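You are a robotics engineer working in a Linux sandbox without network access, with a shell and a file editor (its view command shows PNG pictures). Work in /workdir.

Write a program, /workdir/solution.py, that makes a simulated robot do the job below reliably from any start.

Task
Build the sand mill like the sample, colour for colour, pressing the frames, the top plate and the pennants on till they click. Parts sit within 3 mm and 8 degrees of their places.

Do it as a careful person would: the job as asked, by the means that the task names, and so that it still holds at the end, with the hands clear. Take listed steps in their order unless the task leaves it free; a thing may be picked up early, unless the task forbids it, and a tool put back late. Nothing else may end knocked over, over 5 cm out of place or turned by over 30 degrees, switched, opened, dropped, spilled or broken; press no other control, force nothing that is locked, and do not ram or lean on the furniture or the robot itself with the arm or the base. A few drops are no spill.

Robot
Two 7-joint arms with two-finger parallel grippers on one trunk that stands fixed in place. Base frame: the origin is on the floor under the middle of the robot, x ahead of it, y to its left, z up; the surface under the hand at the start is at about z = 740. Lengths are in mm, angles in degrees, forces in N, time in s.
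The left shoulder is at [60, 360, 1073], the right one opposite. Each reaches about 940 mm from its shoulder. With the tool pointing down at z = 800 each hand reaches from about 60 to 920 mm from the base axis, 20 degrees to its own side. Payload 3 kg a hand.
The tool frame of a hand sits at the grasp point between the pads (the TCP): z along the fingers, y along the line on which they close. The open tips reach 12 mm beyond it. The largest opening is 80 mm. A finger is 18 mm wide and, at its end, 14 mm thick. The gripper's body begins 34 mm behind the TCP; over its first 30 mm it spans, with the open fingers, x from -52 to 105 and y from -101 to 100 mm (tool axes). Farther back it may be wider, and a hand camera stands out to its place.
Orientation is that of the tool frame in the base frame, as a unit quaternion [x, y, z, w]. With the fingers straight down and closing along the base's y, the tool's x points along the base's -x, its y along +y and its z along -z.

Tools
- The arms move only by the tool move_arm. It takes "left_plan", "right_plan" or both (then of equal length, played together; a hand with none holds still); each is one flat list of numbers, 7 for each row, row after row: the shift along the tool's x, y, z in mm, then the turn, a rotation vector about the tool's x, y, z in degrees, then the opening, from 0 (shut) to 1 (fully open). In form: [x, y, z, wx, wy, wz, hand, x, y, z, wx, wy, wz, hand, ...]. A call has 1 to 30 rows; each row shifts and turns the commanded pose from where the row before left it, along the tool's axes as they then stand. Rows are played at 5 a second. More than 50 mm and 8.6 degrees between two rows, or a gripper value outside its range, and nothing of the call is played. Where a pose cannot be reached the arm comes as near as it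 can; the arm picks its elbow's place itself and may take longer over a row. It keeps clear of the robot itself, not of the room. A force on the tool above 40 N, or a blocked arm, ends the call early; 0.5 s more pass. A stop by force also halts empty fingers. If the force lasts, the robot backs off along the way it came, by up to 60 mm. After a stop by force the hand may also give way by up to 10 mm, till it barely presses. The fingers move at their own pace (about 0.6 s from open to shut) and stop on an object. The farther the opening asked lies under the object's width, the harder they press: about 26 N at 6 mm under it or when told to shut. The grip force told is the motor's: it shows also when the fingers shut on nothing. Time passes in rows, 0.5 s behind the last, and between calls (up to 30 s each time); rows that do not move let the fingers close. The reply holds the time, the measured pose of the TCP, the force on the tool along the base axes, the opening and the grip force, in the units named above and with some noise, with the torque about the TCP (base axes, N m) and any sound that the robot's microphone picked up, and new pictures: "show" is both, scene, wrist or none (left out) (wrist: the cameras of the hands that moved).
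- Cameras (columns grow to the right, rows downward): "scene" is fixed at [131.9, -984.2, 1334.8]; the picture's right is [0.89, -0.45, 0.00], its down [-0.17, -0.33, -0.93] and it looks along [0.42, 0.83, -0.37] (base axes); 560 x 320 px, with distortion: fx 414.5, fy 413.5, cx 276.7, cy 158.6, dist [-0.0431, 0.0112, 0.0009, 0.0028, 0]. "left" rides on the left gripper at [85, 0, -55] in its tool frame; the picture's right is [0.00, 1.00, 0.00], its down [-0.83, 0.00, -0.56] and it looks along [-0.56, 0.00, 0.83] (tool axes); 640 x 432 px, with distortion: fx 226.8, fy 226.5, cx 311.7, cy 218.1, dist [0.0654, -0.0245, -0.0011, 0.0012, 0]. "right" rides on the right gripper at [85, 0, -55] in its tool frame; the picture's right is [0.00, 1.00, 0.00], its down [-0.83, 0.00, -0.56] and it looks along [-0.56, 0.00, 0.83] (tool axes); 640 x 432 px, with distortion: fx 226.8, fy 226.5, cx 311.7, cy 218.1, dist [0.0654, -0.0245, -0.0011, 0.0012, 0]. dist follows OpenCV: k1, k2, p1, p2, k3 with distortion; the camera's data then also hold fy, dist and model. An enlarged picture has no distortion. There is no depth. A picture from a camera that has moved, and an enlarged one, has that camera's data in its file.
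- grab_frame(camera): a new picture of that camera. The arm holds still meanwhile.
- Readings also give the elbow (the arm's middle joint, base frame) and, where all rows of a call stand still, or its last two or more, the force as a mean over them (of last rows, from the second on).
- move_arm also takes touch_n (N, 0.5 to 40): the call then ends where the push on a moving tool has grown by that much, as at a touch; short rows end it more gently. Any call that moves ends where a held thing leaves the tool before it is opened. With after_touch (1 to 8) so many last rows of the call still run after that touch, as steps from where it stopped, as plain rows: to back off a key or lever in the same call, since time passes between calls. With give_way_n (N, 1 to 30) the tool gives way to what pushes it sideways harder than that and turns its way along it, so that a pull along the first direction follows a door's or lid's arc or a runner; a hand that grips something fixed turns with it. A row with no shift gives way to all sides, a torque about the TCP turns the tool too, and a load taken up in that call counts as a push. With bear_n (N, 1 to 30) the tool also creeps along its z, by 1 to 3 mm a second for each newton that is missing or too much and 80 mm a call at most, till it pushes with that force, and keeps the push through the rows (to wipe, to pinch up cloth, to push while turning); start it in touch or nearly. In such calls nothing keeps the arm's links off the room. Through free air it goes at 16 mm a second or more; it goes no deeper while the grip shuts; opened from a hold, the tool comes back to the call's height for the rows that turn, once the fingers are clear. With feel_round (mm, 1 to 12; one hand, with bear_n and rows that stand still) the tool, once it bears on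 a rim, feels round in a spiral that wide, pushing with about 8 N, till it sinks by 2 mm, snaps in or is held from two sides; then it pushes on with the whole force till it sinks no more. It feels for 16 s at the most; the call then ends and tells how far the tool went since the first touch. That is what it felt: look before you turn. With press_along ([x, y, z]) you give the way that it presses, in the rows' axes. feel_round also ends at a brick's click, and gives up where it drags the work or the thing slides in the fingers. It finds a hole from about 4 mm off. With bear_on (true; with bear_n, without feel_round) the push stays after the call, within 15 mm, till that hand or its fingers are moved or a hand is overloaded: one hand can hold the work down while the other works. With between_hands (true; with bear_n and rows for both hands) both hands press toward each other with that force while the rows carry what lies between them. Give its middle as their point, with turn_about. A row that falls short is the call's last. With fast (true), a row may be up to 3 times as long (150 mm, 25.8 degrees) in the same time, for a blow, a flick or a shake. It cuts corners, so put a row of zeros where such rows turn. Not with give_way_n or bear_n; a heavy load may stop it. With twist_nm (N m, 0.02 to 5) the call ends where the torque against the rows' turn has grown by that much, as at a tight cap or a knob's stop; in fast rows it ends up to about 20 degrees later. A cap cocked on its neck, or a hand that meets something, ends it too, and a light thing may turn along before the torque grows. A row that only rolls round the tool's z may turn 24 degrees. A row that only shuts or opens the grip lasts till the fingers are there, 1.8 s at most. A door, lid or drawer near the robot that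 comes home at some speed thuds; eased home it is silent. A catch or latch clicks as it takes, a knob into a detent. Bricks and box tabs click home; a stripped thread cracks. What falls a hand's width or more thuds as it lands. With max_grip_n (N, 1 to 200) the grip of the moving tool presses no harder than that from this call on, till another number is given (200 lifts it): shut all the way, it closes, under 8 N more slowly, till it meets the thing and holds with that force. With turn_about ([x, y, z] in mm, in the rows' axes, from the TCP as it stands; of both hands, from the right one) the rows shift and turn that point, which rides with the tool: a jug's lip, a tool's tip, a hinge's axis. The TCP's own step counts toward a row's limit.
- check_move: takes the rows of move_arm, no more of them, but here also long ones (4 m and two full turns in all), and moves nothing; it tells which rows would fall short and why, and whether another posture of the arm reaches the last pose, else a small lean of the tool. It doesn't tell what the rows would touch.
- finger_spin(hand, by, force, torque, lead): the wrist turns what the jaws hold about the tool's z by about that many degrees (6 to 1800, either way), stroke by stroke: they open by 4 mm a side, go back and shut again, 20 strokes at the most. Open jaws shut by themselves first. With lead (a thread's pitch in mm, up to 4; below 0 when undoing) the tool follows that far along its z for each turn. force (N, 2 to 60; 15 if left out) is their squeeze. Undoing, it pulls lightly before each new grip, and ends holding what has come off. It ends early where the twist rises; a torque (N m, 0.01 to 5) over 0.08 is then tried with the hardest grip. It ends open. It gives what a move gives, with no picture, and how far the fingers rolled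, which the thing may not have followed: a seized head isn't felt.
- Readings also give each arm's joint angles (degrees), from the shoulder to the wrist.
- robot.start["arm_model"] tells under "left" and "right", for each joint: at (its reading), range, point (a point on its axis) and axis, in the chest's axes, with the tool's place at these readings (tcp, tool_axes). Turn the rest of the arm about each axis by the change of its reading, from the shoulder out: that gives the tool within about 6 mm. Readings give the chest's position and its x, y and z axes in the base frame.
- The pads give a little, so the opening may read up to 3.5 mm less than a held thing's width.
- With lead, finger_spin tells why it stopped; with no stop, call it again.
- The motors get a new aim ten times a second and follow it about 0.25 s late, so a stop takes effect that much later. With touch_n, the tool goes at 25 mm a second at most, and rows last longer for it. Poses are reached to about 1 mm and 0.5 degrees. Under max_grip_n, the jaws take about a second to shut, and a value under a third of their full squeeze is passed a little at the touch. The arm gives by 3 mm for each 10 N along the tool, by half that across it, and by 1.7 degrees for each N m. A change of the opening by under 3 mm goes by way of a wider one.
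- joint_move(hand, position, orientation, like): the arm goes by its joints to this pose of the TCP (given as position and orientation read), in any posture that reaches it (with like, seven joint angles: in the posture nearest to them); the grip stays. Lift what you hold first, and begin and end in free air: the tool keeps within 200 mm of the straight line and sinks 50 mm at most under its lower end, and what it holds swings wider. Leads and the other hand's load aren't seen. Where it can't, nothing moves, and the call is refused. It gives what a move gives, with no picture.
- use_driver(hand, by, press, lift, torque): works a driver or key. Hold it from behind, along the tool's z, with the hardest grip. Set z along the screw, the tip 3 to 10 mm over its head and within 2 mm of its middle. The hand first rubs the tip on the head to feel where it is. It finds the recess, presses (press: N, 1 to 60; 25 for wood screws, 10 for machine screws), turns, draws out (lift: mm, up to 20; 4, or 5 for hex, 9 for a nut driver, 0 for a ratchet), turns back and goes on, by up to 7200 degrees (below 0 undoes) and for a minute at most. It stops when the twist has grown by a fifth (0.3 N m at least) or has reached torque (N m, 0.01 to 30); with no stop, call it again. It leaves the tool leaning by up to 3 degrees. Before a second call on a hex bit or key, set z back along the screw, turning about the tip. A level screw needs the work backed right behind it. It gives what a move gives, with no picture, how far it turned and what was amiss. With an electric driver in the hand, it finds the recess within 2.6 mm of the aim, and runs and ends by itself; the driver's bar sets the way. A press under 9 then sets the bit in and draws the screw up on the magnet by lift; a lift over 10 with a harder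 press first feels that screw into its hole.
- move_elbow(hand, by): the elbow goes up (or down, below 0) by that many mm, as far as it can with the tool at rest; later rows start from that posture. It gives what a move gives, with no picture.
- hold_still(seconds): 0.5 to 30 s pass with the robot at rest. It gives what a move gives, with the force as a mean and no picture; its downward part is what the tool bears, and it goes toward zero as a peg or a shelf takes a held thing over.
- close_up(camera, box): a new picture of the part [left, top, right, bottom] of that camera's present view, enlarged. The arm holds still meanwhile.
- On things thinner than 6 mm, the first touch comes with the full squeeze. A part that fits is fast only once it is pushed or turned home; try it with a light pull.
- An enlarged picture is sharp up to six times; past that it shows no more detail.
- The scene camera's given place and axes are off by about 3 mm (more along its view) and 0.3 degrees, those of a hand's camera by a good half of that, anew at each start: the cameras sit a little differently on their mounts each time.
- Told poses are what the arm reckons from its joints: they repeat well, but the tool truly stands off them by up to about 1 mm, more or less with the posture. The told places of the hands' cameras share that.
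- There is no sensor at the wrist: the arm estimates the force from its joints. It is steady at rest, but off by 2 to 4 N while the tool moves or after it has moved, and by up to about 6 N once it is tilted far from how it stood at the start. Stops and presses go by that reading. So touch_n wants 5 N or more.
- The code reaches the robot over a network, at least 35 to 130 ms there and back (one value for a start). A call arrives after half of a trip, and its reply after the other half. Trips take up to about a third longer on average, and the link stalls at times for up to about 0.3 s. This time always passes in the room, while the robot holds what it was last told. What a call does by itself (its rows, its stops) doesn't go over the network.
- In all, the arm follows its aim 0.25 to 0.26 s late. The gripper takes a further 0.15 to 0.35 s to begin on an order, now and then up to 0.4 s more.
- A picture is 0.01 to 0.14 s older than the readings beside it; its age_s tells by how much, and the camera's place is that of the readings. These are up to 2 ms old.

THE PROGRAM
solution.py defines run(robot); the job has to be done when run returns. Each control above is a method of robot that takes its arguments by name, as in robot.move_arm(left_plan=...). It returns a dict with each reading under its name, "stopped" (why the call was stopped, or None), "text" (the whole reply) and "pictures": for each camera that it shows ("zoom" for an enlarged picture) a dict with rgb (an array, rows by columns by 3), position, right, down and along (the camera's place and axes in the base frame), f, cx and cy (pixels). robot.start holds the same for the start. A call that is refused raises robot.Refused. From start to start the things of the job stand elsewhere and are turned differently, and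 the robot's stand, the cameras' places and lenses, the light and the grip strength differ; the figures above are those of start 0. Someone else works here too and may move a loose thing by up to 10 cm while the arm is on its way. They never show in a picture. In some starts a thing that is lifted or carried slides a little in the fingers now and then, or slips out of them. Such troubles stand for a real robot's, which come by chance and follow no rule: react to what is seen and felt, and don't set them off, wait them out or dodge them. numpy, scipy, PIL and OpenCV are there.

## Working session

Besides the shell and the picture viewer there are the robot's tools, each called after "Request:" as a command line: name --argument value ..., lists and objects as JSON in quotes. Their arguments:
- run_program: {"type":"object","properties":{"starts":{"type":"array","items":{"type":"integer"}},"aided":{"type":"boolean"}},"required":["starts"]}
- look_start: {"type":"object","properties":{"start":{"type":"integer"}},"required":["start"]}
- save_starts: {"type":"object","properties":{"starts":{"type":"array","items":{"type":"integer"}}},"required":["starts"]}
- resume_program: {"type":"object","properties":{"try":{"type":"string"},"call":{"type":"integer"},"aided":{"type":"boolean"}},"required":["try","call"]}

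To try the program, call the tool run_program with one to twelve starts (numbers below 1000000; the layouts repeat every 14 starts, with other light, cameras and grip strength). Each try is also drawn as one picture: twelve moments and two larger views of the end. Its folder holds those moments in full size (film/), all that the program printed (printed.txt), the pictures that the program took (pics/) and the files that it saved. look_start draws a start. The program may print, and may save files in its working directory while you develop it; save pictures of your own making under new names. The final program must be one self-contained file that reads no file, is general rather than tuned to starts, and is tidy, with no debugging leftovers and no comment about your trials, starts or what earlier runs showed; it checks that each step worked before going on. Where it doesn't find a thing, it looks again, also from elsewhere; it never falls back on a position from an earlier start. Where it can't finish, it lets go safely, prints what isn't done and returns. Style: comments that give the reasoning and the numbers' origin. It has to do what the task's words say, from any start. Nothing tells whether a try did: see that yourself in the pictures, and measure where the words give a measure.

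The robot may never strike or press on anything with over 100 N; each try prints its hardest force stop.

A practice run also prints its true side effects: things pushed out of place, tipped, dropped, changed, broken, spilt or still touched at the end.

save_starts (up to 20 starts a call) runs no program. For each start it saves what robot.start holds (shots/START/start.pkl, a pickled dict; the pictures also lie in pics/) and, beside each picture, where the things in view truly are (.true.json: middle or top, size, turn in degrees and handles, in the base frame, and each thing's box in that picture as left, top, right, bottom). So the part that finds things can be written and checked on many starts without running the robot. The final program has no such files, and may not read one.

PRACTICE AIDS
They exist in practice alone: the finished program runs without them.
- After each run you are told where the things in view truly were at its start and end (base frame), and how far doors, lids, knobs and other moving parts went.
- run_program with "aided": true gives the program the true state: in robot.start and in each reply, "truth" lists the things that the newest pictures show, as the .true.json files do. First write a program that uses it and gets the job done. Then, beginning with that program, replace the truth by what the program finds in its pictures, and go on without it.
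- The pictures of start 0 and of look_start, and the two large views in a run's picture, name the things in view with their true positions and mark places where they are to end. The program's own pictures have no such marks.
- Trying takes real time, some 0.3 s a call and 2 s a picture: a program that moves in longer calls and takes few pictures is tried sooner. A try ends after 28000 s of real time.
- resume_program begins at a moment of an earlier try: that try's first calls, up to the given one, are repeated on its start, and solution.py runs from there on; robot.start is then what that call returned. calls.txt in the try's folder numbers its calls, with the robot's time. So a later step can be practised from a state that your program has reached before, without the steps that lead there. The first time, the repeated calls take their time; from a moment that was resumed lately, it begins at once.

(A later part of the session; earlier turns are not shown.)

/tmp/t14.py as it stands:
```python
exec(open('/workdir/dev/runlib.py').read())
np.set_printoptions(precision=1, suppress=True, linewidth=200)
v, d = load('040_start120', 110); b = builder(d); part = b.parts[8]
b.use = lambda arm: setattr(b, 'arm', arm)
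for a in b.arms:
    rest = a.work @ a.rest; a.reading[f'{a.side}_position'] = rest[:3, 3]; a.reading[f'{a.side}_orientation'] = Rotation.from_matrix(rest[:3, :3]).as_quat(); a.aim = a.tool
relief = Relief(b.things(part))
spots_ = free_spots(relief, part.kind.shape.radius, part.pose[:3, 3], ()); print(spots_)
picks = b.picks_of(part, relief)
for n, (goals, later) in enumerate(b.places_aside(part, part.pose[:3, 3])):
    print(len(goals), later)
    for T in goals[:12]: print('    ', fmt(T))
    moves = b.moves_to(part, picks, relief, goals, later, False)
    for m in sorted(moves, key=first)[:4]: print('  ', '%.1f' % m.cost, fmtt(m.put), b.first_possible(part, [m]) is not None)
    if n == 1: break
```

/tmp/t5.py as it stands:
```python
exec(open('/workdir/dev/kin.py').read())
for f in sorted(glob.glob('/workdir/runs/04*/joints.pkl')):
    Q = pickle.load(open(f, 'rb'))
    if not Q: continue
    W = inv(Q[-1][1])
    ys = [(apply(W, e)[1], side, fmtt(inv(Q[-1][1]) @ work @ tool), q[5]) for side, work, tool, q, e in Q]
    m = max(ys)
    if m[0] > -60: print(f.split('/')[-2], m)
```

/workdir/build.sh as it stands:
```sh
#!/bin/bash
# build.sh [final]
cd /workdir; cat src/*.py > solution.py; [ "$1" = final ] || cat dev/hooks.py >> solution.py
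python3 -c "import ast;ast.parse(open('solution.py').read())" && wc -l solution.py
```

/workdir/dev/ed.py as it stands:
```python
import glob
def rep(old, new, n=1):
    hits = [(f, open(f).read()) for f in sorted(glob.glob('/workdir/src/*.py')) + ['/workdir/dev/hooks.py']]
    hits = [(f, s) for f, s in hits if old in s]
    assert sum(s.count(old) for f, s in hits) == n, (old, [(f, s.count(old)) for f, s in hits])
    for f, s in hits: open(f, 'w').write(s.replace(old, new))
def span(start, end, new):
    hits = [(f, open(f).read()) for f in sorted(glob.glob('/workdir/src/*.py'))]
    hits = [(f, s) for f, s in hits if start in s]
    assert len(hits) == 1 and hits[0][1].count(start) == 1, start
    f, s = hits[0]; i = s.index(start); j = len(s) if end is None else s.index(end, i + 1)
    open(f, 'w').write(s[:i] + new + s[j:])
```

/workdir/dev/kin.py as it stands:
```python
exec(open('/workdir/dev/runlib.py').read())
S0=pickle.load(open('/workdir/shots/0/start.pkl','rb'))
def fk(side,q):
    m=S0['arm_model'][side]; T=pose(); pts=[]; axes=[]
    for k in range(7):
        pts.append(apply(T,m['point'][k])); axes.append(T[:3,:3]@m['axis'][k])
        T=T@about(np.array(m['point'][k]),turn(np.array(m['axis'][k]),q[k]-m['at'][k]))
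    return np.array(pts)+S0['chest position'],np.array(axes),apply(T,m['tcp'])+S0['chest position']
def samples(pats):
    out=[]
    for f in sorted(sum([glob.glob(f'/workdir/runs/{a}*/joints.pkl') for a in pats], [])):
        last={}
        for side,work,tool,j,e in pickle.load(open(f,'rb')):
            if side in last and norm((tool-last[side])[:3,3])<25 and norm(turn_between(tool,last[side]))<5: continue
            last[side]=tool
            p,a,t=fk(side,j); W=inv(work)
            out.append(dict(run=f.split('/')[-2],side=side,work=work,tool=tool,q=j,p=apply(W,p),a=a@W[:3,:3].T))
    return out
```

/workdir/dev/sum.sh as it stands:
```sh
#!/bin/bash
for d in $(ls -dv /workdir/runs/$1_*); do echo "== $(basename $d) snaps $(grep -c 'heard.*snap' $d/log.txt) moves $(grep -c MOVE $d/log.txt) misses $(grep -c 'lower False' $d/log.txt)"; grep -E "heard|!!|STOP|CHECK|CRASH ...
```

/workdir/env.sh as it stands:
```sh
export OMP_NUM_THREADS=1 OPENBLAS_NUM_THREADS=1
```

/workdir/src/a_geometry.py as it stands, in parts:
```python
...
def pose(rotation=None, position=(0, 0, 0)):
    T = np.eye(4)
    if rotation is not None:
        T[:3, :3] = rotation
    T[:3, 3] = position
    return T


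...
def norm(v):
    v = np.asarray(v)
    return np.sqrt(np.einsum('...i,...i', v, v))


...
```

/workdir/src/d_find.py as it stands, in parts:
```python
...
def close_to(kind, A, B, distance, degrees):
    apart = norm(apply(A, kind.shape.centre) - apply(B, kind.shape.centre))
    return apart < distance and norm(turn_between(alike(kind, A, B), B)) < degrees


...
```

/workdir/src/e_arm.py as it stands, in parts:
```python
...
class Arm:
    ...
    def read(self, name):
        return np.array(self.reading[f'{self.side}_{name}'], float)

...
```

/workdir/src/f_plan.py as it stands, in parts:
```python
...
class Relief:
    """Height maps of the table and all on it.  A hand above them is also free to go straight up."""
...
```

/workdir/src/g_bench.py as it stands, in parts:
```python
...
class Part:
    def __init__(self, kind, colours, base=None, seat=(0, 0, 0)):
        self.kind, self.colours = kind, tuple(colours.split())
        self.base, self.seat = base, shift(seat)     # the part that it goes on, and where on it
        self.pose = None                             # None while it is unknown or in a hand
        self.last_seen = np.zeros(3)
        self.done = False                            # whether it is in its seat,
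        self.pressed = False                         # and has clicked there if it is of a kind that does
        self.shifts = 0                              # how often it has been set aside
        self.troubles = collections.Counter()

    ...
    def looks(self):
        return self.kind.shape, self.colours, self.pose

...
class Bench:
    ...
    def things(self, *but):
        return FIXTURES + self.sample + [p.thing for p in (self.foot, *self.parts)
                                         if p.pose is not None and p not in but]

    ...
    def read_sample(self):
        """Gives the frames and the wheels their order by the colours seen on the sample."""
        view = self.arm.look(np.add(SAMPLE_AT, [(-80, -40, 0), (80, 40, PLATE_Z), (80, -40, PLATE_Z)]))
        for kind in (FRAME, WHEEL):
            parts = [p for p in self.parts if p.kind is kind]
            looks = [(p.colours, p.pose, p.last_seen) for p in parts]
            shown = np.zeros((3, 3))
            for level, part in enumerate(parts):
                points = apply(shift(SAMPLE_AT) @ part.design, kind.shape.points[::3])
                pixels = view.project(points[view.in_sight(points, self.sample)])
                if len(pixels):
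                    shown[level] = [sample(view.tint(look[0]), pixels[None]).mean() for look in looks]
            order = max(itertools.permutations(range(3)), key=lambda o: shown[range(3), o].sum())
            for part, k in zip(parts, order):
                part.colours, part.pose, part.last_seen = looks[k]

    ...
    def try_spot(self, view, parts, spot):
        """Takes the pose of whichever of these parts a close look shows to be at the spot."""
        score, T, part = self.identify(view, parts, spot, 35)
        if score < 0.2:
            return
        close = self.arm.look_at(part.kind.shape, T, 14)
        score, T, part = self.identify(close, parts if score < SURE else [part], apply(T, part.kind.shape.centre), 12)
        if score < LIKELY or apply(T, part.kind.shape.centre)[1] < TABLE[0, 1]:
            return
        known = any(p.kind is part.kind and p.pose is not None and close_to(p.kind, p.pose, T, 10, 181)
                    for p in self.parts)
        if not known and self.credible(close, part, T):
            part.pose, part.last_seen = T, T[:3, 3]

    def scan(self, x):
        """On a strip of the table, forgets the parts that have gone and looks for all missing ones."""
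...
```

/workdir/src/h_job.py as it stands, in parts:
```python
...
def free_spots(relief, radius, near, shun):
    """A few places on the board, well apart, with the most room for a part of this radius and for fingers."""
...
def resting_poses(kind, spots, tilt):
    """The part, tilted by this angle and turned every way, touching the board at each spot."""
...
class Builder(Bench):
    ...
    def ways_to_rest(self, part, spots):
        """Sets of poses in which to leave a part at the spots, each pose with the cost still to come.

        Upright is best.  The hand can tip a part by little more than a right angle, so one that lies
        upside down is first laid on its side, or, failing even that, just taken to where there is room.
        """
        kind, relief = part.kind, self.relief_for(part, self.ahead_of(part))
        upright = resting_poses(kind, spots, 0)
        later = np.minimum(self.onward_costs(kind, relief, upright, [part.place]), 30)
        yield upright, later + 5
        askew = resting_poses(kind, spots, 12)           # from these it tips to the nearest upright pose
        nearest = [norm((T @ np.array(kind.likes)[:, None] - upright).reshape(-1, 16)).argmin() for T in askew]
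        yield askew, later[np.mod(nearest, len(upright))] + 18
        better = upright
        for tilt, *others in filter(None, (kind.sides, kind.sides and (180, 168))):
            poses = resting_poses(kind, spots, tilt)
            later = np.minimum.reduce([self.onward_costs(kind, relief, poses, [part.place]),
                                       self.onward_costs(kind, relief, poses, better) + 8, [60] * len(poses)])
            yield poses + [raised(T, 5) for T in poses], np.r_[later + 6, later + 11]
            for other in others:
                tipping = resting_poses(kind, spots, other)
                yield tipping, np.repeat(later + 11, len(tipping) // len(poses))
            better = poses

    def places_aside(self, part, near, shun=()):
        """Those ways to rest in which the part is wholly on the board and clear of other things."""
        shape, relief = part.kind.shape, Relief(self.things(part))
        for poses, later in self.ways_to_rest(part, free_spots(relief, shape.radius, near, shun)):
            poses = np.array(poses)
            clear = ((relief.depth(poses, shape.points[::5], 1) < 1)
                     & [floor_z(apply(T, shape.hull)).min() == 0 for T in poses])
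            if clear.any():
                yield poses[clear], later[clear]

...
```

```bash
cd /workdir && . ./env.sh && python3 - <<'E'
exec(open('dev/ed.py').read())
span("""        askew = resting_poses(kind, spots, 12) """, """        better = upright""", """        askew = resting_poses(kind, spots, 12)       # from each of these it tips to an upright pose
        yield askew, np.array([later[[close_to(kind, T, U, 20, 14) for U in upright]].min() + 18 for T in askew])
""")
rep("""        shape, relief = part.kind.shape, Relief(self.things(part))
        for poses, later in self.ways_to_rest(part, free_spots(relief, shape.radius, near, shun)):
""", """        shape, relief = part.kind.shape, Relief(self.things(part))
        spots = free_spots(relief, shape.radius, near, shun)
        if part.home is not None and not shun and (part.pose is None or norm(part.pose[:2, 3] - part.home) > 40):
            spots.append(part.home)
        for poses, later in self.ways_to_rest(part, spots):
""")
rep("""        self.last_seen = np.zeros(3)
""", """        self.home, self.last_seen = None, np.zeros(3)            # where it was seen first and last
""")
rep("""            part.pose, part.last_seen = T, T[:3, 3]
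""", """            part.pose, part.last_seen = T, T[:3, 3]
            part.home = T[:2, 3] if part.home is None else part.home
""")
rep("looks = [(p.colours, p.pose, p.last_seen) for p in parts]", "looks = [(p.colours, p.pose, p.home, p.last_seen) for p in parts]")
rep("part.colours, part.pose, part.last_seen = looks[k]", "part.colours, part.pose, part.home, part.last_seen = looks[k]")
E
./build.sh; sed -i 's/^relief = Relief/part.home = np.array([-86., -85]); relief = Relief/' /tmp/t14.py; python3 /tmp/t14.py | grep -v "^     "
cat > /tmp/body.py <<'E'
def body(b): b.parts[8].home = np.array([-86., -85])
E
dev/rbuild.sh 040_start120 110 left /tmp/body.py
```

```text
2479 solution.py
[array([-127,  -68]), array([-181,   70]), array([-25, -80]), array([-109,   82])]
9 [25.2 25.1 25.1 25.3 25.3 35.  35.  35.  11.6]
   58.5 [-130.  -85.   23.] yaw-90 pitch-0 roll0 True
   58.9 [-42. -85.  23.] yaw90 pitch-0 roll0 True
   58.9 [-42. -85.  23.] yaw90 pitch-0 roll0 True
   71.9 [-219.   48.   23.] yaw-60 pitch-0 roll0 True
44 [47.4 19.8 18.1 18.2 19.8 19.8 38.2 38.2 38.1 38.1 38.1 38.1 38.2 38.2 38.3 38.3 38.3 38.3 38.2 38.2 38.1 38.1 38.1 38.1 38.2 38.3 38.3 38.3 38.3 48.  48.  48.  48.  48.  48.  48.  48.  48.  48.
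 48.  24.6 24.6 24.6 24.6]
   65.2 [-87. -68.  43.] yaw90 pitch0 roll-12 True
   65.7 [-173.  -68.   25.] yaw-90 pitch-0 roll12 True
   65.7 [-127. -114.   25.] yaw-0 pitch-0 roll12 True
   66.7 [-87. -91.  25.] yaw60 pitch-0 roll12 True
```

Request:
resume_program --try "040_start120" --call 489

```text
start 120: the program ran to its end; ended at 1056 s after 263 calls; force stops 0; side effects: none; picture: runs/041_start120/film.png
truly, at the start (base frame, mm): white catch pan middle [586.0, 50.0, 759.0], turned 1.0 degrees; purple pail middle [559.0, 11.0, 755.0], turned -100.0 degrees; yellow mill wheel middle [717.0, 308.0, 770.0], turned -90.0 degrees; pink mill wheel middle [642.0, 318.0, 770.0], turned -38.0 degrees; orange mill wheel middle [692.0, 197.0, 770.0], turned -80.0 degrees; yellow hopper middle [710.0, -178.0, 772.0], turned -82.0 degrees; green sieve middle [805.0, 103.0, 760.0], turned 2.0 degrees; blue frame middle [829.0, 7.0, 781.0], turned -5.0 degrees; red frame middle [794.0, 215.0, 781.0], turned 71.0 degrees; green frame middle [817.0, 318.0, 781.0], turned 91.0 degrees; white top plate middle [630.0, 165.0, 761.0], turned -90.0 degrees; red pennant middle [566.0, 146.0, 770.0], turned -28.0 degrees; red pennant middle [587.0, -143.0, 770.0], turned -36.0 degrees; sample mill middle [793.0, -111.0, 878.0], turned -90.0 degrees; paddle wheel axle middle [675.0, -309.0, 770.0], turned -90.0 degrees; teal mill foot middle [715.0, 79.0, 767.0], turned -90.0 degrees
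truly, at the end (base frame, mm): white catch pan middle [716.0, 100.0, 765.0], turned -90.0 degrees; purple pail middle [715.0, 35.0, 771.0], turned 14.0 degrees; yellow mill wheel middle [716.0, 99.0, 805.0], turned -90.0 degrees; pink mill wheel middle [716.0, 98.0, 857.0], turned -90.0 degrees; orange mill wheel middle [716.0, 98.0, 909.0], turned -89.0 degrees; yellow hopper middle [715.0, 99.0, 952.0], turned -83.0 degrees; green sieve middle [715.0, 99.0, 974.0], turned 92.0 degrees; blue frame middle [716.0, 99.0, 805.0], turned 90.0 degrees; red frame middle [716.0, 99.0, 857.0], turned 90.0 degrees; green frame middle [716.0, 99.0, 909.0], turned 90.0 degrees; white top plate middle [716.0, 99.0, 941.0], turned -90.0 degrees; red pennant middle [716.0, 48.0, 973.0], turned -90.0 degrees; red pennant middle [716.0, 136.0, 973.0], turned -90.0 degrees
```

```bash
cd /workdir && . ./env.sh && head -24 runs/041_start120/log.txt | cut -c1-200; ./build.sh
```

```text
[0s c0 p0] foot mounts [-0.3  2.5  2.9] [ 1.9 -1.7 -2.2]
[0s c1 p0] MOVE white top plate ASIDE left cost 57.8 w6 s0 [-68. -75.  23.] yaw-84 pitch-5 roll0 -> [-130.  -85.   23.] yaw-90 pitch-0 roll0
[727s c6 p1]   measure white top plate [-25.1 -69.7   0.1] y-1.0 t0.0 moved[-0.5  0.2  0.3] s0.86 
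[734s c12 p2]   held d [-6.5 -0.8  0.1] [-1.1  3.5  7.2] gap 4.4 s0.37 
[736s c14 p3]   held d [3.7 0.4 0.1] [ 1.6 -8.7  0.8] gap 4.4 s0.82 
[743s c19 p4]   measure white top plate [-87.2 -84.9  -0.1] y179.4 t0.0 moved[-1.7 -0.1 -0.6] s0.77 
[743s c20 p4] MOVE white top plate seat left cost 5.5 w48 s0 [-112.  -85.   13.] yaw-1 pitch-0 roll-0 -> [-46.   1. 193.] yaw-0 pitch0 roll0
[750s c23 p5]   measure white top plate [-87.9 -85.6   0.1] y179.2 t0.0 moved[-0.7 -0.7  0.2] s0.88 
[757s c29 p6]   held d [-0.5  0.  -0.4] [ 0.2 -0.3 -0.1] gap 47.6 s0.74 
[762s c32 p7]   held d [ 0.7 -0.   1.2] [0.  2.5 0.2] gap 47.6 s0.66 
[762s c33 p8]   base green frame [-20.9   0.5 127.3] y-0.2 t0.0 d [ 0.5 -0.2 -0.7] s0.79 
[770s c40 p8]   lower False off [-0.3 -0.   7.3] F [-3.1  1.8  2.5] calls 7
[773s c43 p9]   held d [-0.2  0.   0.1] [-0.2 -0.  -0. ] gap 47.6 s0.73 
[773s c44 p10]   base green frame [-20.8   0.2 127.2] y-0.0 t0.0 d [ 0.  -0.3 -0.1] s0.80 
[783s c51 p10]   lower False off [0.9 0.1 7.3] F [-2.6  3.5  1.3] calls 7
[786s c54 p11]   held d [-0.2 -0.   0.1] [ 0.1 -0.   0. ] gap 47.6 s0.75 
[786s c55 p12]   base green frame [-21.    0.3 127.2] y-0.2 t0.0 d [-0.2  0.1 -0. ] s0.78 
[797s c65 p12]   lower True off [-0.5  0.1  2.4] F [-0.6  1.6  2.3] calls 10
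[800s c68 p13]   check white top plate [-0.7  0.   2.2] [0.2 0.3 0.3] s0.88
[810s c79 p13]   heard snap
[810s c79 p13]   press True left [-21.  -0. 202.] yaw-0 pitch-0 roll0 calls 7 z203.4/lag1.6/F[-3  4  5] z202.3/lag1.2/F[-3  4  5]
[817s c83 p13] MOVE yellow hopper seat right cost 1.2 w54 s0 [257.  -6.  38.] yaw135 pitch10 roll-0 -> [-21.  -0. 218.] yaw135 pitch10 roll-0
[824s c86 p14]   measure yellow hopper [256.7  -5.5   0.1] y-3.8 t0.0 moved[ 0.2 -0.1 -0.1] s0.80 
[831s c92 p15]   held d [-0.7 -0.1 -0.7] [ 0.1 -0.2 -0. ] gap 52.8 s0.72 
2479 solution.py
```

Request:
run_program --starts '[141,142,143,145,146,147,148,149,150,151,152,153]'

```text
start 141: the program ran to its end; ended at 673 s after 588 calls; force stops 0; side effects: none; picture: runs/042_start141/film.png
truly, at the start (base frame, mm): white catch pan middle [580.0, -147.0, 757.0], turned -99.0 degrees; purple pail middle [648.0, -171.0, 766.0], turned 89.0 degrees; yellow mill wheel middle [717.0, 108.0, 770.0], turned -90.0 degrees; pink mill wheel middle [601.0, 127.0, 770.0], turned 113.0 degrees; orange mill wheel middle [717.0, 8.0, 770.0], turned -90.0 degrees; yellow hopper middle [654.0, -354.0, 772.0], turned -88.0 degrees; green sieve middle [682.0, -257.0, 760.0], turned -90.0 degrees; blue frame middle [843.0, 17.0, 781.0], turned -64.0 degrees; red frame middle [814.0, -153.0, 781.0], turned 103.0 degrees; green frame middle [834.0, 134.0, 781.0], turned -129.0 degrees; white top plate middle [621.0, 16.0, 761.0], turned 31.0 degrees; red pennant middle [589.0, -264.0, 782.0], turned -151.0 degrees; red pennant middle [571.0, -364.0, 770.0], turned 157.0 degrees; sample mill middle [793.0, -311.0, 878.0], turned -90.0 degrees; paddle wheel axle middle [675.0, -509.0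, 770.0], turned -90.0 degrees; teal mill foot middle [715.0, -121.0, 767.0], turned -90.0 degrees
truly, at the end (base frame, mm): white catch pan middle [716.0, -100.0, 765.0], turned -90.0 degrees; purple pail middle [716.0, -164.0, 771.0], turned 91.0 degrees; yellow mill wheel middle [716.0, -100.0, 805.0], turned -90.0 degrees; pink mill wheel middle [716.0, -100.0, 857.0], turned 90.0 degrees; orange mill wheel middle [715.0, -99.0, 909.0], turned -90.0 degrees; yellow hopper middle [716.0, -101.0, 952.0], turned -88.0 degrees; green sieve middle [716.0, -100.0, 974.0], turned -59.0 degrees; blue frame middle [716.0, -101.0, 805.0], turned -90.0 degrees; red frame middle [716.0, -101.0, 857.0], turned 90.0 degrees; green frame middle [716.0, -101.0, 909.0], turned -90.0 degrees; white top plate middle [716.0, -101.0, 941.0], turned 91.0 degrees; red pennant middle [716.0, -151.0, 973.0], turned -91.0 degrees; red pennant middle [715.0, -63.0, 973.0], turned -90.0 degrees

start 142: the program ran to its end; ended at 818 s after 638 calls; force stops 0; side effects: none; picture: runs/042_start142/film.png
truly, at the start (base frame, mm): white catch pan middle [598.0, -43.0, 760.0], turned 38.0 degrees; purple pail middle [566.0, -142.0, 754.0], turned 21.0 degrees; yellow mill wheel middle [717.0, 208.0, 770.0], turned -90.0 degrees; pink mill wheel middle [634.0, 185.0, 770.0], turned -90.0 degrees; orange mill wheel middle [717.0, 108.0, 770.0], turned -90.0 degrees; yellow hopper middle [690.0, -252.0, 773.0], turned -90.0 degrees; green sieve middle [682.0, -157.0, 760.0], turned -90.0 degrees; blue frame middle [844.0, 108.0, 781.0], turned -150.0 degrees; red frame middle [812.0, 0.0, 781.0], turned -90.0 degrees; green frame middle [790.0, 221.0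, 781.0], turned -30.0 degrees; white top plate middle [630.0, 65.0, 761.0], turned -90.0 degrees; red pennant middle [834.0, -83.0, 782.0], turned -16.0 degrees; red pennant middle [620.0, -255.0, 782.0], turned -90.0 degrees; sample mill middle [793.0, -211.0, 878.0], turned -90.0 degrees; paddle wheel axle middle [675.0, -409.0, 770.0], turned -90.0 degrees; teal mill foot middle [715.0, -21.0, 767.0], turned -90.0 degrees
truly, at the end (base frame, mm): white catch pan middle [715.0, 1.0, 765.0], turned 90.0 degrees; purple pail middle [715.0, -63.0, 771.0], turned 21.0 degrees; yellow mill wheel middle [715.0, 0.0, 805.0], turned -90.0 degrees; pink mill wheel middle [716.0, 0.0, 857.0], turned -90.0 degrees; orange mill wheel middle [715.0, 0.0, 909.0], turned -90.0 degrees; yellow hopper middle [716.0, 0.0, 952.0], turned -91.0 degrees; green sieve middle [716.0, 0.0, 974.0], turned -75.0 degrees; blue frame middle [715.0, 1.0, 805.0], turned 90.0 degrees; red frame middle [715.0, 1.0, 857.0], turned -90.0 degrees; green frame middle [715.0, 1.0, 909.0], turned -90.0 degrees; white top plate middle [715.0, 1.0, 941.0], turned -90.0 degrees; red pennant middle [715.0, -50.0, 973.0], turned -90.0 degrees; red pennant middle [715.0, 38.0, 973.0], turned -90.0 degrees

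start 143: the program ran to its end; ended at 890 s after 665 calls; force stops 0; side effects: none; picture: runs/042_start143/film.png
truly, at the start (base frame, mm): white catch pan middle [585.0, -133.0, 759.0], turned -122.0 degrees; purple pail middle [571.0, 66.0, 754.0], turned -19.0 degrees; yellow mill wheel middle [717.0, 208.0, 770.0], turned -90.0 degrees; pink mill wheel middle [617.0, 243.0, 770.0], turned -45.0 degrees; orange mill wheel middle [717.0, 108.0, 770.0], turned -90.0 degrees; yellow hopper middle [690.0, -252.0, 773.0], turned -90.0 degrees; green sieve middle [701.0, -126.0, 760.0], turned 0.0 degrees; blue frame middle [834.0, 115.0, 781.0], turned -145.0 degrees; red frame middle [861.0, -10.0, 777.0], turned 82.0 degrees; green frame middle [837.0, 226.0, 781.0], turned -75.0 degrees; white top plate middle [630.0, 65.0, 761.0], turned -90.0 degrees; red pennant middle [796.0, -106.0, 782.0], turned 62.0 degrees; red pennant middle [607.0, -249.0, 782.0], turned 9.0 degrees; sample mill middle [793.0, -211.0, 878.0], turned -90.0 degrees; paddle wheel axle middle [675.0, -409.0, 770.0], turned -90.0 degrees; teal mill foot middle [715.0, -21.0, 767.0], turned -90.0 degrees
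truly, at the end (base frame, mm): white catch pan middle [715.0, 0.0, 765.0], turned -90.0 degrees; purple pail middle [715.0, -65.0, 771.0], turned 56.0 degrees; yellow mill wheel middle [715.0, 0.0, 805.0], turned -90.0 degrees; pink mill wheel middle [716.0, -1.0, 857.0], turned -90.0 degrees; orange mill wheel middle [716.0, 0.0, 909.0], turned -90.0 degrees; yellow hopper middle [715.0, -1.0, 952.0], turned -91.0 degrees; green sieve middle [715.0, -2.0, 974.0], turned 105.0 degrees; blue frame middle [715.0, -1.0, 805.0], turned 90.0 degrees; red frame middle [715.0, -1.0, 857.0], turned 90.0 degrees; green frame middle [715.0, -1.0, 909.0], turned -90.0 degrees; white top plate middle [715.0, -1.0, 941.0], turned -90.0 degrees; red pennant middle [715.0, -51.0, 973.0], turned -90.0 degrees; red pennant middle [716.0, 37.0, 973.0], turned -90.0 degrees

start 145: the program ran to its end; ended at 829 s after 625 calls; force stops 0; side effects: none; picture: runs/042_start145/film.png
truly, at the start (base frame, mm): white catch pan middle [630.0, -95.0, 760.0], turned -2.0 degrees; purple pail middle [874.0, -138.0, 754.0], turned -46.0 degrees; yellow mill wheel middle [717.0, 158.0, 770.0], turned -90.0 degrees; pink mill wheel middle [639.0, 191.0, 770.0], turned -92.0 degrees; orange mill wheel middle [717.0, 58.0, 770.0], turned -90.0 degrees; yellow hopper middle [690.0, -302.0, 773.0], turned -90.0 degrees; green sieve middle [682.0, -207.0, 760.0], turned -90.0 degrees; blue frame middle [854.0, 72.0, 779.0], turned 168.0 degrees; red frame middle [794.0, -99.0, 781.0], turned -93.0 degrees; green frame middle [789.0, 152.0, 781.0], turned 92.0 degrees; white top plate middle [630.0, 15.0, 761.0], turned -90.0 degrees; red pennant middle [575.0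, -92.0, 770.0], turned -61.0 degrees; red pennant middle [605.0, -331.0, 782.0], turned 141.0 degrees; teal mill foot middle [715.0, -71.0, 767.0], turned -90.0 degrees; mill work board middle [717.0, -70.0, 751.0], turned -90.0 degrees; sample mill middle [793.0, -261.0, 878.0], turned -90.0 degrees
truly, at the end (base frame, mm): white catch pan middle [716.0, -50.0, 765.0], turned 90.0 degrees; purple pail middle [715.0, -114.0, 771.0], turned 35.0 degrees; yellow mill wheel middle [715.0, -50.0, 805.0], turned -90.0 degrees; pink mill wheel middle [716.0, -51.0, 857.0], turned -90.0 degrees; orange mill wheel middle [716.0, -50.0, 909.0], turned -90.0 degrees; yellow hopper middle [715.0, -49.0, 952.0], turned -90.0 degrees; green sieve middle [716.0, -49.0, 974.0], turned -75.0 degrees; blue frame middle [716.0, -50.0, 805.0], turned 90.0 degrees; red frame middle [716.0, -50.0, 857.0], turned -90.0 degrees; green frame middle [716.0, -50.0, 909.0], turned 90.0 degrees; white top plate middle [716.0, -50.0, 941.0], turned -90.0 degrees; red pennant middle [716.0, -101.0, 973.0], turned -90.0 degrees; red pennant middle [716.0, -13.0, 973.0], turned -90.0 degrees

start 146: the program ran to its end; ended at 767 s after 648 calls; force stops 0; side effects: none; picture: runs/042_start146/film.png
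truly, at the start (base frame, mm): white catch pan middle [630.0, 5.0, 760.0], turned -2.0 degrees; purple pail middle [594.0, -108.0, 766.0], turned -54.0 degrees; yellow mill wheel middle [717.0, 258.0, 770.0], turned -90.0 degrees; pink mill wheel middle [622.0, 261.0, 770.0], turned 5.0 degrees; orange mill wheel middle [757.0, 160.0, 770.0], turned 60.0 degrees; yellow hopper middle [690.0, -202.0, 773.0], turned -90.0 degrees; green sieve middle [689.0, -114.0, 760.0], turned -170.0 degrees; blue frame middle [839.0, 158.0, 781.0], turned -100.0 degrees; red frame middle [858.0, 44.0, 778.0], turned -66.0 degrees; green frame middle [859.0, 279.0, 778.0], turned 180.0 degrees; white top plate middle [630.0, 115.0, 761.0], turned -90.0 degrees; red pennant middle [579.0, 121.0, 770.0], turned 108.0 degrees; red pennant middle [783.0, -38.0, 782.0], turned 126.0 degrees; sample mill middle [793.0, -161.0, 878.0], turned -90.0 degrees; paddle wheel axle middle [675.0, -359.0, 770.0], turned -90.0 degrees; teal mill foot middle [715.0, 29.0, 767.0], turned -90.0 degrees
truly, at the end (base frame, mm): white catch pan middle [715.0, 50.0, 765.0], turned -90.0 degrees; purple pail middle [714.0, -15.0, 771.0], turned -54.0 degrees; yellow mill wheel middle [714.0, 48.0, 805.0], turned -90.0 degrees; pink mill wheel middle [714.0, 49.0, 857.0], turned -90.0 degrees; orange mill wheel middle [715.0, 48.0, 909.0], turned 90.0 degrees; yellow hopper middle [715.0, 49.0, 952.0], turned -90.0 degrees; green sieve middle [716.0, 49.0, 974.0], turned 175.0 degrees; blue frame middle [715.0, 49.0, 805.0], turned -90.0 degrees; red frame middle [715.0, 49.0, 857.0], turned -90.0 degrees; green frame middle [715.0, 49.0, 909.0], turned 90.0 degrees; white top plate middle [715.0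, 49.0, 941.0], turned -90.0 degrees; red pennant middle [715.0, -2.0, 973.0], turned -90.0 degrees; red pennant middle [714.0, 86.0, 973.0], turned -90.0 degrees

start 147: the program ran to its end; ended at 762 s after 582 calls; force stops 0; side effects: none; picture: runs/042_start147/film.png
truly, at the start (base frame, mm): white catch pan middle [736.0, -342.0, 756.0], turned 56.0 degrees; purple pail middle [717.0, 98.0, 754.0], turned 42.0 degrees; yellow mill wheel middle [471.0, 109.0, 770.0], turned 32.0 degrees; pink mill wheel middle [459.0, 14.0, 770.0], turned -45.0 degrees; orange mill wheel middle [522.0, 71.0, 770.0], turned -138.0 degrees; yellow hopper middle [807.0, -256.0, 773.0], turned -45.0 degrees; green sieve middle [735.0, -195.0, 760.0], turned -45.0 degrees; blue frame middle [627.0, 49.0, 781.0], turned -117.0 degrees; red frame middle [740.0, -16.0, 781.0], turned -126.0 degrees; green frame middle [567.0, 185.0, 781.0], turned -176.0 degrees; white top plate middle [527.0, -35.0, 761.0], turned -138.0 degrees; red pennant middle [604.0, -211.0, 770.0], turned 139.0 degrees; red pennant middle [785.0, -61.0, 782.0], turned -92.0 degrees; teal mill foot middle [662.0, -75.0, 767.0], turned -45.0 degrees; mill work board middle [663.0, -73.0, 751.0], turned -45.0 degrees; sample mill middle [852.0, -155.0, 878.0], turned -45.0 degrees
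truly, at the end (base frame, mm): white catch pan middle [646.0, -59.0, 765.0], turned 135.0 degrees; purple pail middle [692.0, -106.0, 771.0], turned -170.0 degrees; yellow mill wheel middle [648.0, -60.0, 805.0], turned -45.0 degrees; pink mill wheel middle [647.0, -60.0, 857.0], turned -46.0 degrees; orange mill wheel middle [647.0, -59.0, 909.0], turned 134.0 degrees; yellow hopper middle [647.0, -60.0, 952.0], turned -46.0 degrees; green sieve middle [647.0, -60.0, 974.0], turned -46.0 degrees; blue frame middle [647.0, -60.0, 805.0], turned 135.0 degrees; red frame middle [647.0, -60.0, 857.0], turned 134.0 degrees; green frame middle [647.0, -60.0, 909.0], turned 134.0 degrees; white top plate middle [647.0, -60.0, 941.0], turned -46.0 degrees; red pennant middle [682.0, -96.0, 973.0], turned -46.0 degrees; red pennant middle [621.0, -33.0, 973.0], turned -47.0 degrees

start 148: the program ran to its end; ended at 840 s after 634 calls; force stops 0; side effects: none; picture: runs/042_start148/film.png
truly, at the start (base frame, mm): white catch pan middle [586.0, 50.0, 759.0], turned 1.0 degrees; purple pail middle [559.0, 11.0, 755.0], turned -100.0 degrees; yellow mill wheel middle [717.0, 308.0, 770.0], turned -90.0 degrees; pink mill wheel middle [642.0, 318.0, 770.0], turned -38.0 degrees; orange mill wheel middle [692.0, 197.0, 770.0], turned -80.0 degrees; yellow hopper middle [710.0, -178.0, 772.0], turned -82.0 degrees; green sieve middle [805.0, 103.0, 760.0], turned 2.0 degrees; blue frame middle [829.0, 7.0, 781.0], turned -5.0 degrees; red frame middle [794.0, 215.0, 781.0], turned 71.0 degrees; green frame middle [817.0, 318.0, 781.0], turned 91.0 degrees; white top plate middle [630.0, 165.0, 761.0], turned -90.0 degrees; red pennant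 middle [566.0, 146.0, 770.0], turned -28.0 degrees; red pennant middle [587.0, -143.0, 770.0], turned -36.0 degrees; sample mill middle [793.0, -111.0, 878.0], turned -90.0 degrees; paddle wheel axle middle [675.0, -309.0, 770.0], turned -90.0 degrees; teal mill foot middle [715.0, 79.0, 767.0], turned -90.0 degrees
truly, at the end (base frame, mm): white catch pan middle [716.0, 101.0, 765.0], turned -90.0 degrees; purple pail middle [716.0, 36.0, 771.0], turned 45.0 degrees; yellow mill wheel middle [716.0, 99.0, 805.0], turned -90.0 degrees; pink mill wheel middle [716.0, 100.0, 857.0], turned -90.0 degrees; orange mill wheel middle [716.0, 98.0, 909.0], turned -90.0 degrees; yellow hopper middle [715.0, 101.0, 952.0], turned -82.0 degrees; green sieve middle [714.0, 100.0, 974.0], turned 3.0 degrees; blue frame middle [716.0, 100.0, 805.0], turned 90.0 degrees; red frame middle [716.0, 100.0, 857.0], turned 90.0 degrees; green frame middle [716.0, 100.0, 909.0], turned 90.0 degrees; white top plate middle [716.0, 100.0, 941.0], turned -90.0 degrees; red pennant middle [716.0, 49.0, 973.0], turned -91.0 degrees; red pennant middle [715.0, 137.0, 973.0], turned -90.0 degrees

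start 149: the program ran to its end; ended at 757 s after 588 calls; force stops 0; side effects: none; picture: runs/042_start149/film.png
truly, at the start (base frame, mm): white catch pan middle [630.0, -145.0, 760.0], turned -2.0 degrees; purple pail middle [595.0, -222.0, 766.0], turned 47.0 degrees; yellow mill wheel middle [717.0, 108.0, 770.0], turned -90.0 degrees; pink mill wheel middle [625.0, 148.0, 770.0], turned 11.0 degrees; orange mill wheel middle [717.0, 8.0, 770.0], turned -90.0 degrees; yellow hopper middle [642.0, -294.0, 772.0], turned 5.0 degrees; green sieve middle [704.0, -267.0, 760.0], turned 36.0 degrees; blue frame middle [843.0, 3.0, 781.0], turned 107.0 degrees; red frame middle [865.0, -143.0, 776.0], turned -88.0 degrees; green frame middle [805.0, 108.0, 781.0], turned -87.0 degrees; white top plate middle [630.0, -35.0, 761.0], turned -90.0 degrees; red pennant middle [782.0, -198.0, 782.0], turned -17.0 degrees; red pennant middle [595.0, -377.0, 782.0], turned 152.0 degrees; teal mill foot middle [715.0, -121.0, 767.0], turned -90.0 degrees; sample mill middle [793.0, -311.0, 878.0], turned -90.0 degrees; paddle wheel axle middle [675.0, -509.0, 770.0], turned -90.0 degrees
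truly, at the end (base frame, mm): white catch pan middle [716.0, -101.0, 765.0], turned 90.0 degrees; purple pail middle [716.0, -164.0, 771.0], turned 48.0 degrees; yellow mill wheel middle [716.0, -101.0, 805.0], turned -90.0 degrees; pink mill wheel middle [716.0, -101.0, 857.0], turned -90.0 degrees; orange mill wheel middle [716.0, -102.0, 909.0], turned -90.0 degrees; yellow hopper middle [716.0, -101.0, 952.0], turned 5.0 degrees; green sieve middle [717.0, -101.0, 974.0], turned 51.0 degrees; blue frame middle [716.0, -101.0, 805.0], turned 90.0 degrees; red frame middle [716.0, -101.0, 857.0], turned 90.0 degrees; green frame middle [716.0, -101.0, 909.0], turned -90.0 degrees; white top plate middle [716.0, -101.0, 941.0], turned -89.0 degrees; red pennant middle [716.0, -152.0, 973.0], turned -89.0 degrees; red pennant middle [716.0, -64.0, 973.0], turned -88.0 degrees

start 150: the program ran to its end; ended at 714 s after 569 calls; force stops 0; side effects: none; picture: runs/042_start150/film.png
truly, at the start (base frame, mm): white catch pan middle [630.0, 5.0, 760.0], turned -2.0 degrees; purple pail middle [572.0, -86.0, 754.0], turned 22.0 degrees; yellow mill wheel middle [690.0, 294.0, 769.0], turned 82.0 degrees; pink mill wheel middle [634.0, 235.0, 770.0], turned -90.0 degrees; orange mill wheel middle [717.0, 158.0, 770.0], turned -90.0 degrees; yellow hopper middle [690.0, -202.0, 773.0], turned -90.0 degrees; green sieve middle [689.0, -113.0, 760.0], turned -150.0 degrees; blue frame middle [817.0, 122.0, 781.0], turned -59.0 degrees; red frame middle [823.0, 4.0, 781.0], turned -2.0 degrees; green frame middle [854.0, 299.0, 777.0], turned 15.0 degrees; white top plate middle [630.0, 115.0, 761.0], turned -90.0 degrees; red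 pennant middle [562.0, -30.0, 770.0], turned -76.0 degrees; red pennant middle [783.0, -53.0, 782.0], turned 143.0 degrees; sample mill middle [793.0, -161.0, 878.0], turned -90.0 degrees; paddle wheel axle middle [675.0, -359.0, 770.0], turned -90.0 degrees; teal mill foot middle [715.0, 29.0, 767.0], turned -90.0 degrees
truly, at the end (base frame, mm): white catch pan middle [716.0, 50.0, 765.0], turned -90.0 degrees; purple pail middle [716.0, -15.0, 771.0], turned 22.0 degrees; yellow mill wheel middle [716.0, 49.0, 805.0], turned 90.0 degrees; pink mill wheel middle [715.0, 50.0, 857.0], turned -90.0 degrees; orange mill wheel middle [716.0, 50.0, 909.0], turned -90.0 degrees; yellow hopper middle [716.0, 49.0, 952.0], turned -90.0 degrees; green sieve middle [715.0, 48.0, 974.0], turned -105.0 degrees; blue frame middle [716.0, 50.0, 805.0], turned -90.0 degrees; red frame middle [716.0, 50.0, 857.0], turned 90.0 degrees; green frame middle [716.0, 50.0, 909.0], turned -90.0 degrees; white top plate middle [716.0, 50.0, 941.0], turned -90.0 degrees; red pennant middle [716.0, -1.0, 973.0], turned -90.0 degrees; red pennant middle [716.0, 87.0, 973.0], turned -91.0 degrees

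start 151: the program ran to its end; ended at 741 s after 603 calls; force stops 0; side effects: none; picture: runs/042_start151/film.png
truly, at the start (base frame, mm): white catch pan middle [605.0, -88.0, 760.0], turned -25.0 degrees; purple pail middle [575.0, -192.0, 754.0], turned -13.0 degrees; yellow mill wheel middle [773.0, 208.0, 770.0], turned -74.0 degrees; pink mill wheel middle [609.0, 209.0, 770.0], turned -140.0 degrees; orange mill wheel middle [717.0, 108.0, 770.0], turned -90.0 degrees; yellow hopper middle [690.0, -252.0, 773.0], turned -90.0 degrees; green sieve middle [682.0, -157.0, 760.0], turned -90.0 degrees; blue frame middle [805.0, 105.0, 781.0], turned -93.0 degrees; red frame middle [854.0, 13.0, 780.0], turned 158.0 degrees; green frame middle [868.0, 195.0, 779.0], turned 100.0 degrees; white top plate middle [601.0, 83.0, 761.0], turned -122.0 degrees; red pennant middle [620.0, -192.0, 782.0], turned -90.0 degrees; red pennant middle [601.0, -262.0, 782.0], turned 57.0 degrees; sample mill middle [793.0, -211.0, 878.0], turned -90.0 degrees; paddle wheel axle middle [675.0, -409.0, 770.0], turned -90.0 degrees; teal mill foot middle [715.0, -21.0, 767.0], turned -90.0 degrees
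truly, at the end (base frame, mm): white catch pan middle [714.0, 1.0, 765.0], turned -90.0 degrees; purple pail middle [715.0, -63.0, 771.0], turned -58.0 degrees; yellow mill wheel middle [715.0, 0.0, 805.0], turned -90.0 degrees; pink mill wheel middle [715.0, 1.0, 857.0], turned -90.0 degrees; orange mill wheel middle [715.0, 0.0, 909.0], turned -90.0 degrees; yellow hopper middle [715.0, 0.0, 952.0], turned -90.0 degrees; green sieve middle [715.0, 1.0, 974.0], turned -75.0 degrees; blue frame middle [715.0, 1.0, 805.0], turned -90.0 degrees; red frame middle [715.0, 1.0, 857.0], turned 90.0 degrees; green frame middle [715.0, 1.0, 909.0], turned 90.0 degrees; white top plate middle [715.0, 1.0, 941.0], turned -90.0 degrees; red pennant middle [715.0, 38.0, 973.0], turned -89.0 degrees; red pennant middle [715.0, -50.0, 973.0], turned -90.0 degrees

start 152: the program ran to its end; ended at 777 s after 592 calls; force stops 0; side effects: none; picture: runs/042_start152/film.png
truly, at the start (base frame, mm): white catch pan middle [599.0, 62.0, 760.0], turned 13.0 degrees; purple pail middle [601.0, -69.0, 766.0], turned -3.0 degrees; yellow mill wheel middle [717.0, 308.0, 770.0], turned -90.0 degrees; pink mill wheel middle [611.0, 319.0, 770.0], turned -114.0 degrees; orange mill wheel middle [717.0, 208.0, 770.0], turned -90.0 degrees; yellow hopper middle [690.0, -152.0, 773.0], turned -90.0 degrees; green sieve middle [670.0, -79.0, 760.0], turned -3.0 degrees; blue frame middle [802.0, 156.0, 781.0], turned 72.0 degrees; red frame middle [861.0, 58.0, 778.0], turned 107.0 degrees; green frame middle [809.0, 333.0, 781.0], turned 79.0 degrees; white top plate middle [629.0, 201.0, 761.0], turned -6.0 degrees; red pennant middle [698.0, -16.0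, 782.0], turned 167.0 degrees; red pennant middle [617.0, -228.0, 763.0], turned 140.0 degrees; sample mill middle [793.0, -111.0, 878.0], turned -90.0 degrees; paddle wheel axle middle [675.0, -309.0, 770.0], turned -90.0 degrees; teal mill foot middle [715.0, 79.0, 767.0], turned -90.0 degrees
truly, at the end (base frame, mm): white catch pan middle [715.0, 100.0, 765.0], turned 90.0 degrees; purple pail middle [715.0, 36.0, 771.0], turned -3.0 degrees; yellow mill wheel middle [714.0, 100.0, 805.0], turned -90.0 degrees; pink mill wheel middle [715.0, 99.0, 857.0], turned -90.0 degrees; orange mill wheel middle [715.0, 100.0, 909.0], turned -90.0 degrees; yellow hopper middle [716.0, 100.0, 952.0], turned -90.0 degrees; green sieve middle [716.0, 100.0, 974.0], turned -3.0 degrees; blue frame middle [715.0, 100.0, 805.0], turned 90.0 degrees; red frame middle [715.0, 100.0, 857.0], turned 90.0 degrees; green frame middle [715.0, 100.0, 909.0], turned 90.0 degrees; white top plate middle [715.0, 100.0, 941.0], turned -91.0 degrees; red pennant middle [715.0, 49.0, 973.0], turned -88.0 degrees; red pennant middle [715.0, 137.0, 973.0], turned -91.0 degrees

start 153: the program ran to its end; ended at 779 s after 589 calls; force stops 0; side effects: none; picture: runs/042_start153/film.png
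truly, at the start (base frame, mm): white catch pan middle [673.0, -35.0, 760.0], turned -56.0 degrees; purple pail middle [654.0, -138.0, 766.0], turned 36.0 degrees; yellow mill wheel middle [767.0, 208.0, 770.0], turned -90.0 degrees; pink mill wheel middle [684.0, 185.0, 770.0], turned -90.0 degrees; orange mill wheel middle [787.0, 115.0, 770.0], turned 106.0 degrees; yellow hopper middle [740.0, -252.0, 773.0], turned -90.0 degrees; green sieve middle [761.0, -139.0, 760.0], turned -93.0 degrees; blue frame middle [894.0, 94.0, 781.0], turned -61.0 degrees; red frame middle [876.0, -71.0, 781.0], turned -116.0 degrees; green frame middle [907.0, 181.0, 779.0], turned 3.0 degrees; white top plate middle [680.0, 65.0, 761.0], turned -90.0 degrees; red pennant middle [614.0, -230.0, 770.0], turned 138.0 degrees; red pennant middle [654.0, -298.0, 782.0], turned -172.0 degrees; sample mill middle [843.0, -211.0, 878.0], turned -90.0 degrees
truly, at the end (base frame, mm): white catch pan middle [765.0, 0.0, 765.0], turned -90.0 degrees; purple pail middle [766.0, -63.0, 771.0], turned 38.0 degrees; yellow mill wheel middle [766.0, 0.0, 805.0], turned -90.0 degrees; pink mill wheel middle [765.0, -1.0, 857.0], turned -90.0 degrees; orange mill wheel middle [765.0, 1.0, 909.0], turned 90.0 degrees; yellow hopper middle [766.0, 1.0, 952.0], turned -90.0 degrees; green sieve middle [766.0, 0.0, 974.0], turned -63.0 degrees; blue frame middle [766.0, 0.0, 805.0], turned -90.0 degrees; red frame middle [766.0, 0.0, 857.0], turned -90.0 degrees; green frame middle [766.0, 0.0, 909.0], turned -90.0 degrees; white top plate middle [766.0, 0.0, 941.0], turned -90.0 degrees; red pennant middle [765.0, 37.0, 973.0], turned -90.0 degrees; red pennant middle [766.0, -51.0, 973.0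], turned -91.0 degrees
```

```bash
cd /workdir && . ./env.sh && dev/sum.sh 042 | grep -v "is built"; python3 /tmp/t5.py
```

```text
== 042_start141 snaps 7 moves 14 misses 2
[512s c452 p88] heard pop
== 042_start142 snaps 6 moves 16 misses 2
[511s c384 p81] STOP left stopped in row 1 (left hand): the held thing left the tool; the commanded pose is now the measured one [] [-252. 79. 61.] ya
[511s c384 p81] !! orange wheel: stopped in row 1 (left hand): the held thing left the tool; the commanded pose is now the measured one
== 042_start143 snaps 6 moves 18 misses 0
[311s c219 p58] STOP right stopped in row 5 (right hand): the held thing left the tool; the commanded pose is now the measured one [] [-18. 134. 87.] 
[311s c219 p58] !! red frame: stopped in row 5 (right hand): the held thing left the tool; the commanded pose is now the measured one
[556s c396 p87] STOP left stopped in row 1 (left hand): the held thing left the tool; the commanded pose is now the measured one [] [-150. -1. 60.] ya
[556s c396 p87] !! orange wheel: stopped in row 1 (left hand): the held thing left the tool; the commanded pose is now the measured one
== 042_start145 snaps 6 moves 17 misses 1
[422s c320 p73] !! green frame: it has moved
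== 042_start146 snaps 6 moves 16 misses 4
[362s c307 p72] STOP left stopped in row 8 (left hand): the held thing left the tool; the commanded pose is now the measured one [] [-137. -52. 64.] y
[362s c307 p72] !! pink wheel: stopped in row 8 (left hand): the held thing left the tool; the commanded pose is now the measured one
== 042_start147 snaps 6 moves 17 misses 0
== 042_start148 snaps 6 moves 18 misses 0
[169s c97 p43] STOP left None ['row 5 (row 5: joint 6 at its end (1 is at the shoulder); short by 4.0 mm and 4.0 degrees)'] [ 60. -161. 47.] yaw-90 pi
[169s c97 p43] !! purple pail: out of reach
== 042_start149 snaps 6 moves 16 misses 0
== 042_start150 snaps 6 moves 16 misses 0
== 042_start151 snaps 6 moves 16 misses 0
[564s c469 p93] !! red pennant: it has slipped too far in the fingers
[610s c499 p103] !! red pennant: it has moved
== 042_start152 snaps 6 moves 16 misses 0
== 042_start153 snaps 6 moves 16 misses 0
040_start130 (np.float64(-8.215780142332733), 'left', '[-23.  -1. 125.] yaw-66 pitch-5 roll2', np.float64(58.2))
040_start144 (np.float64(-3.5785376804499833), 'left', '[-22.  -2. 123.] yaw-68 pitch-10 roll3', np.float64(60.4))
```

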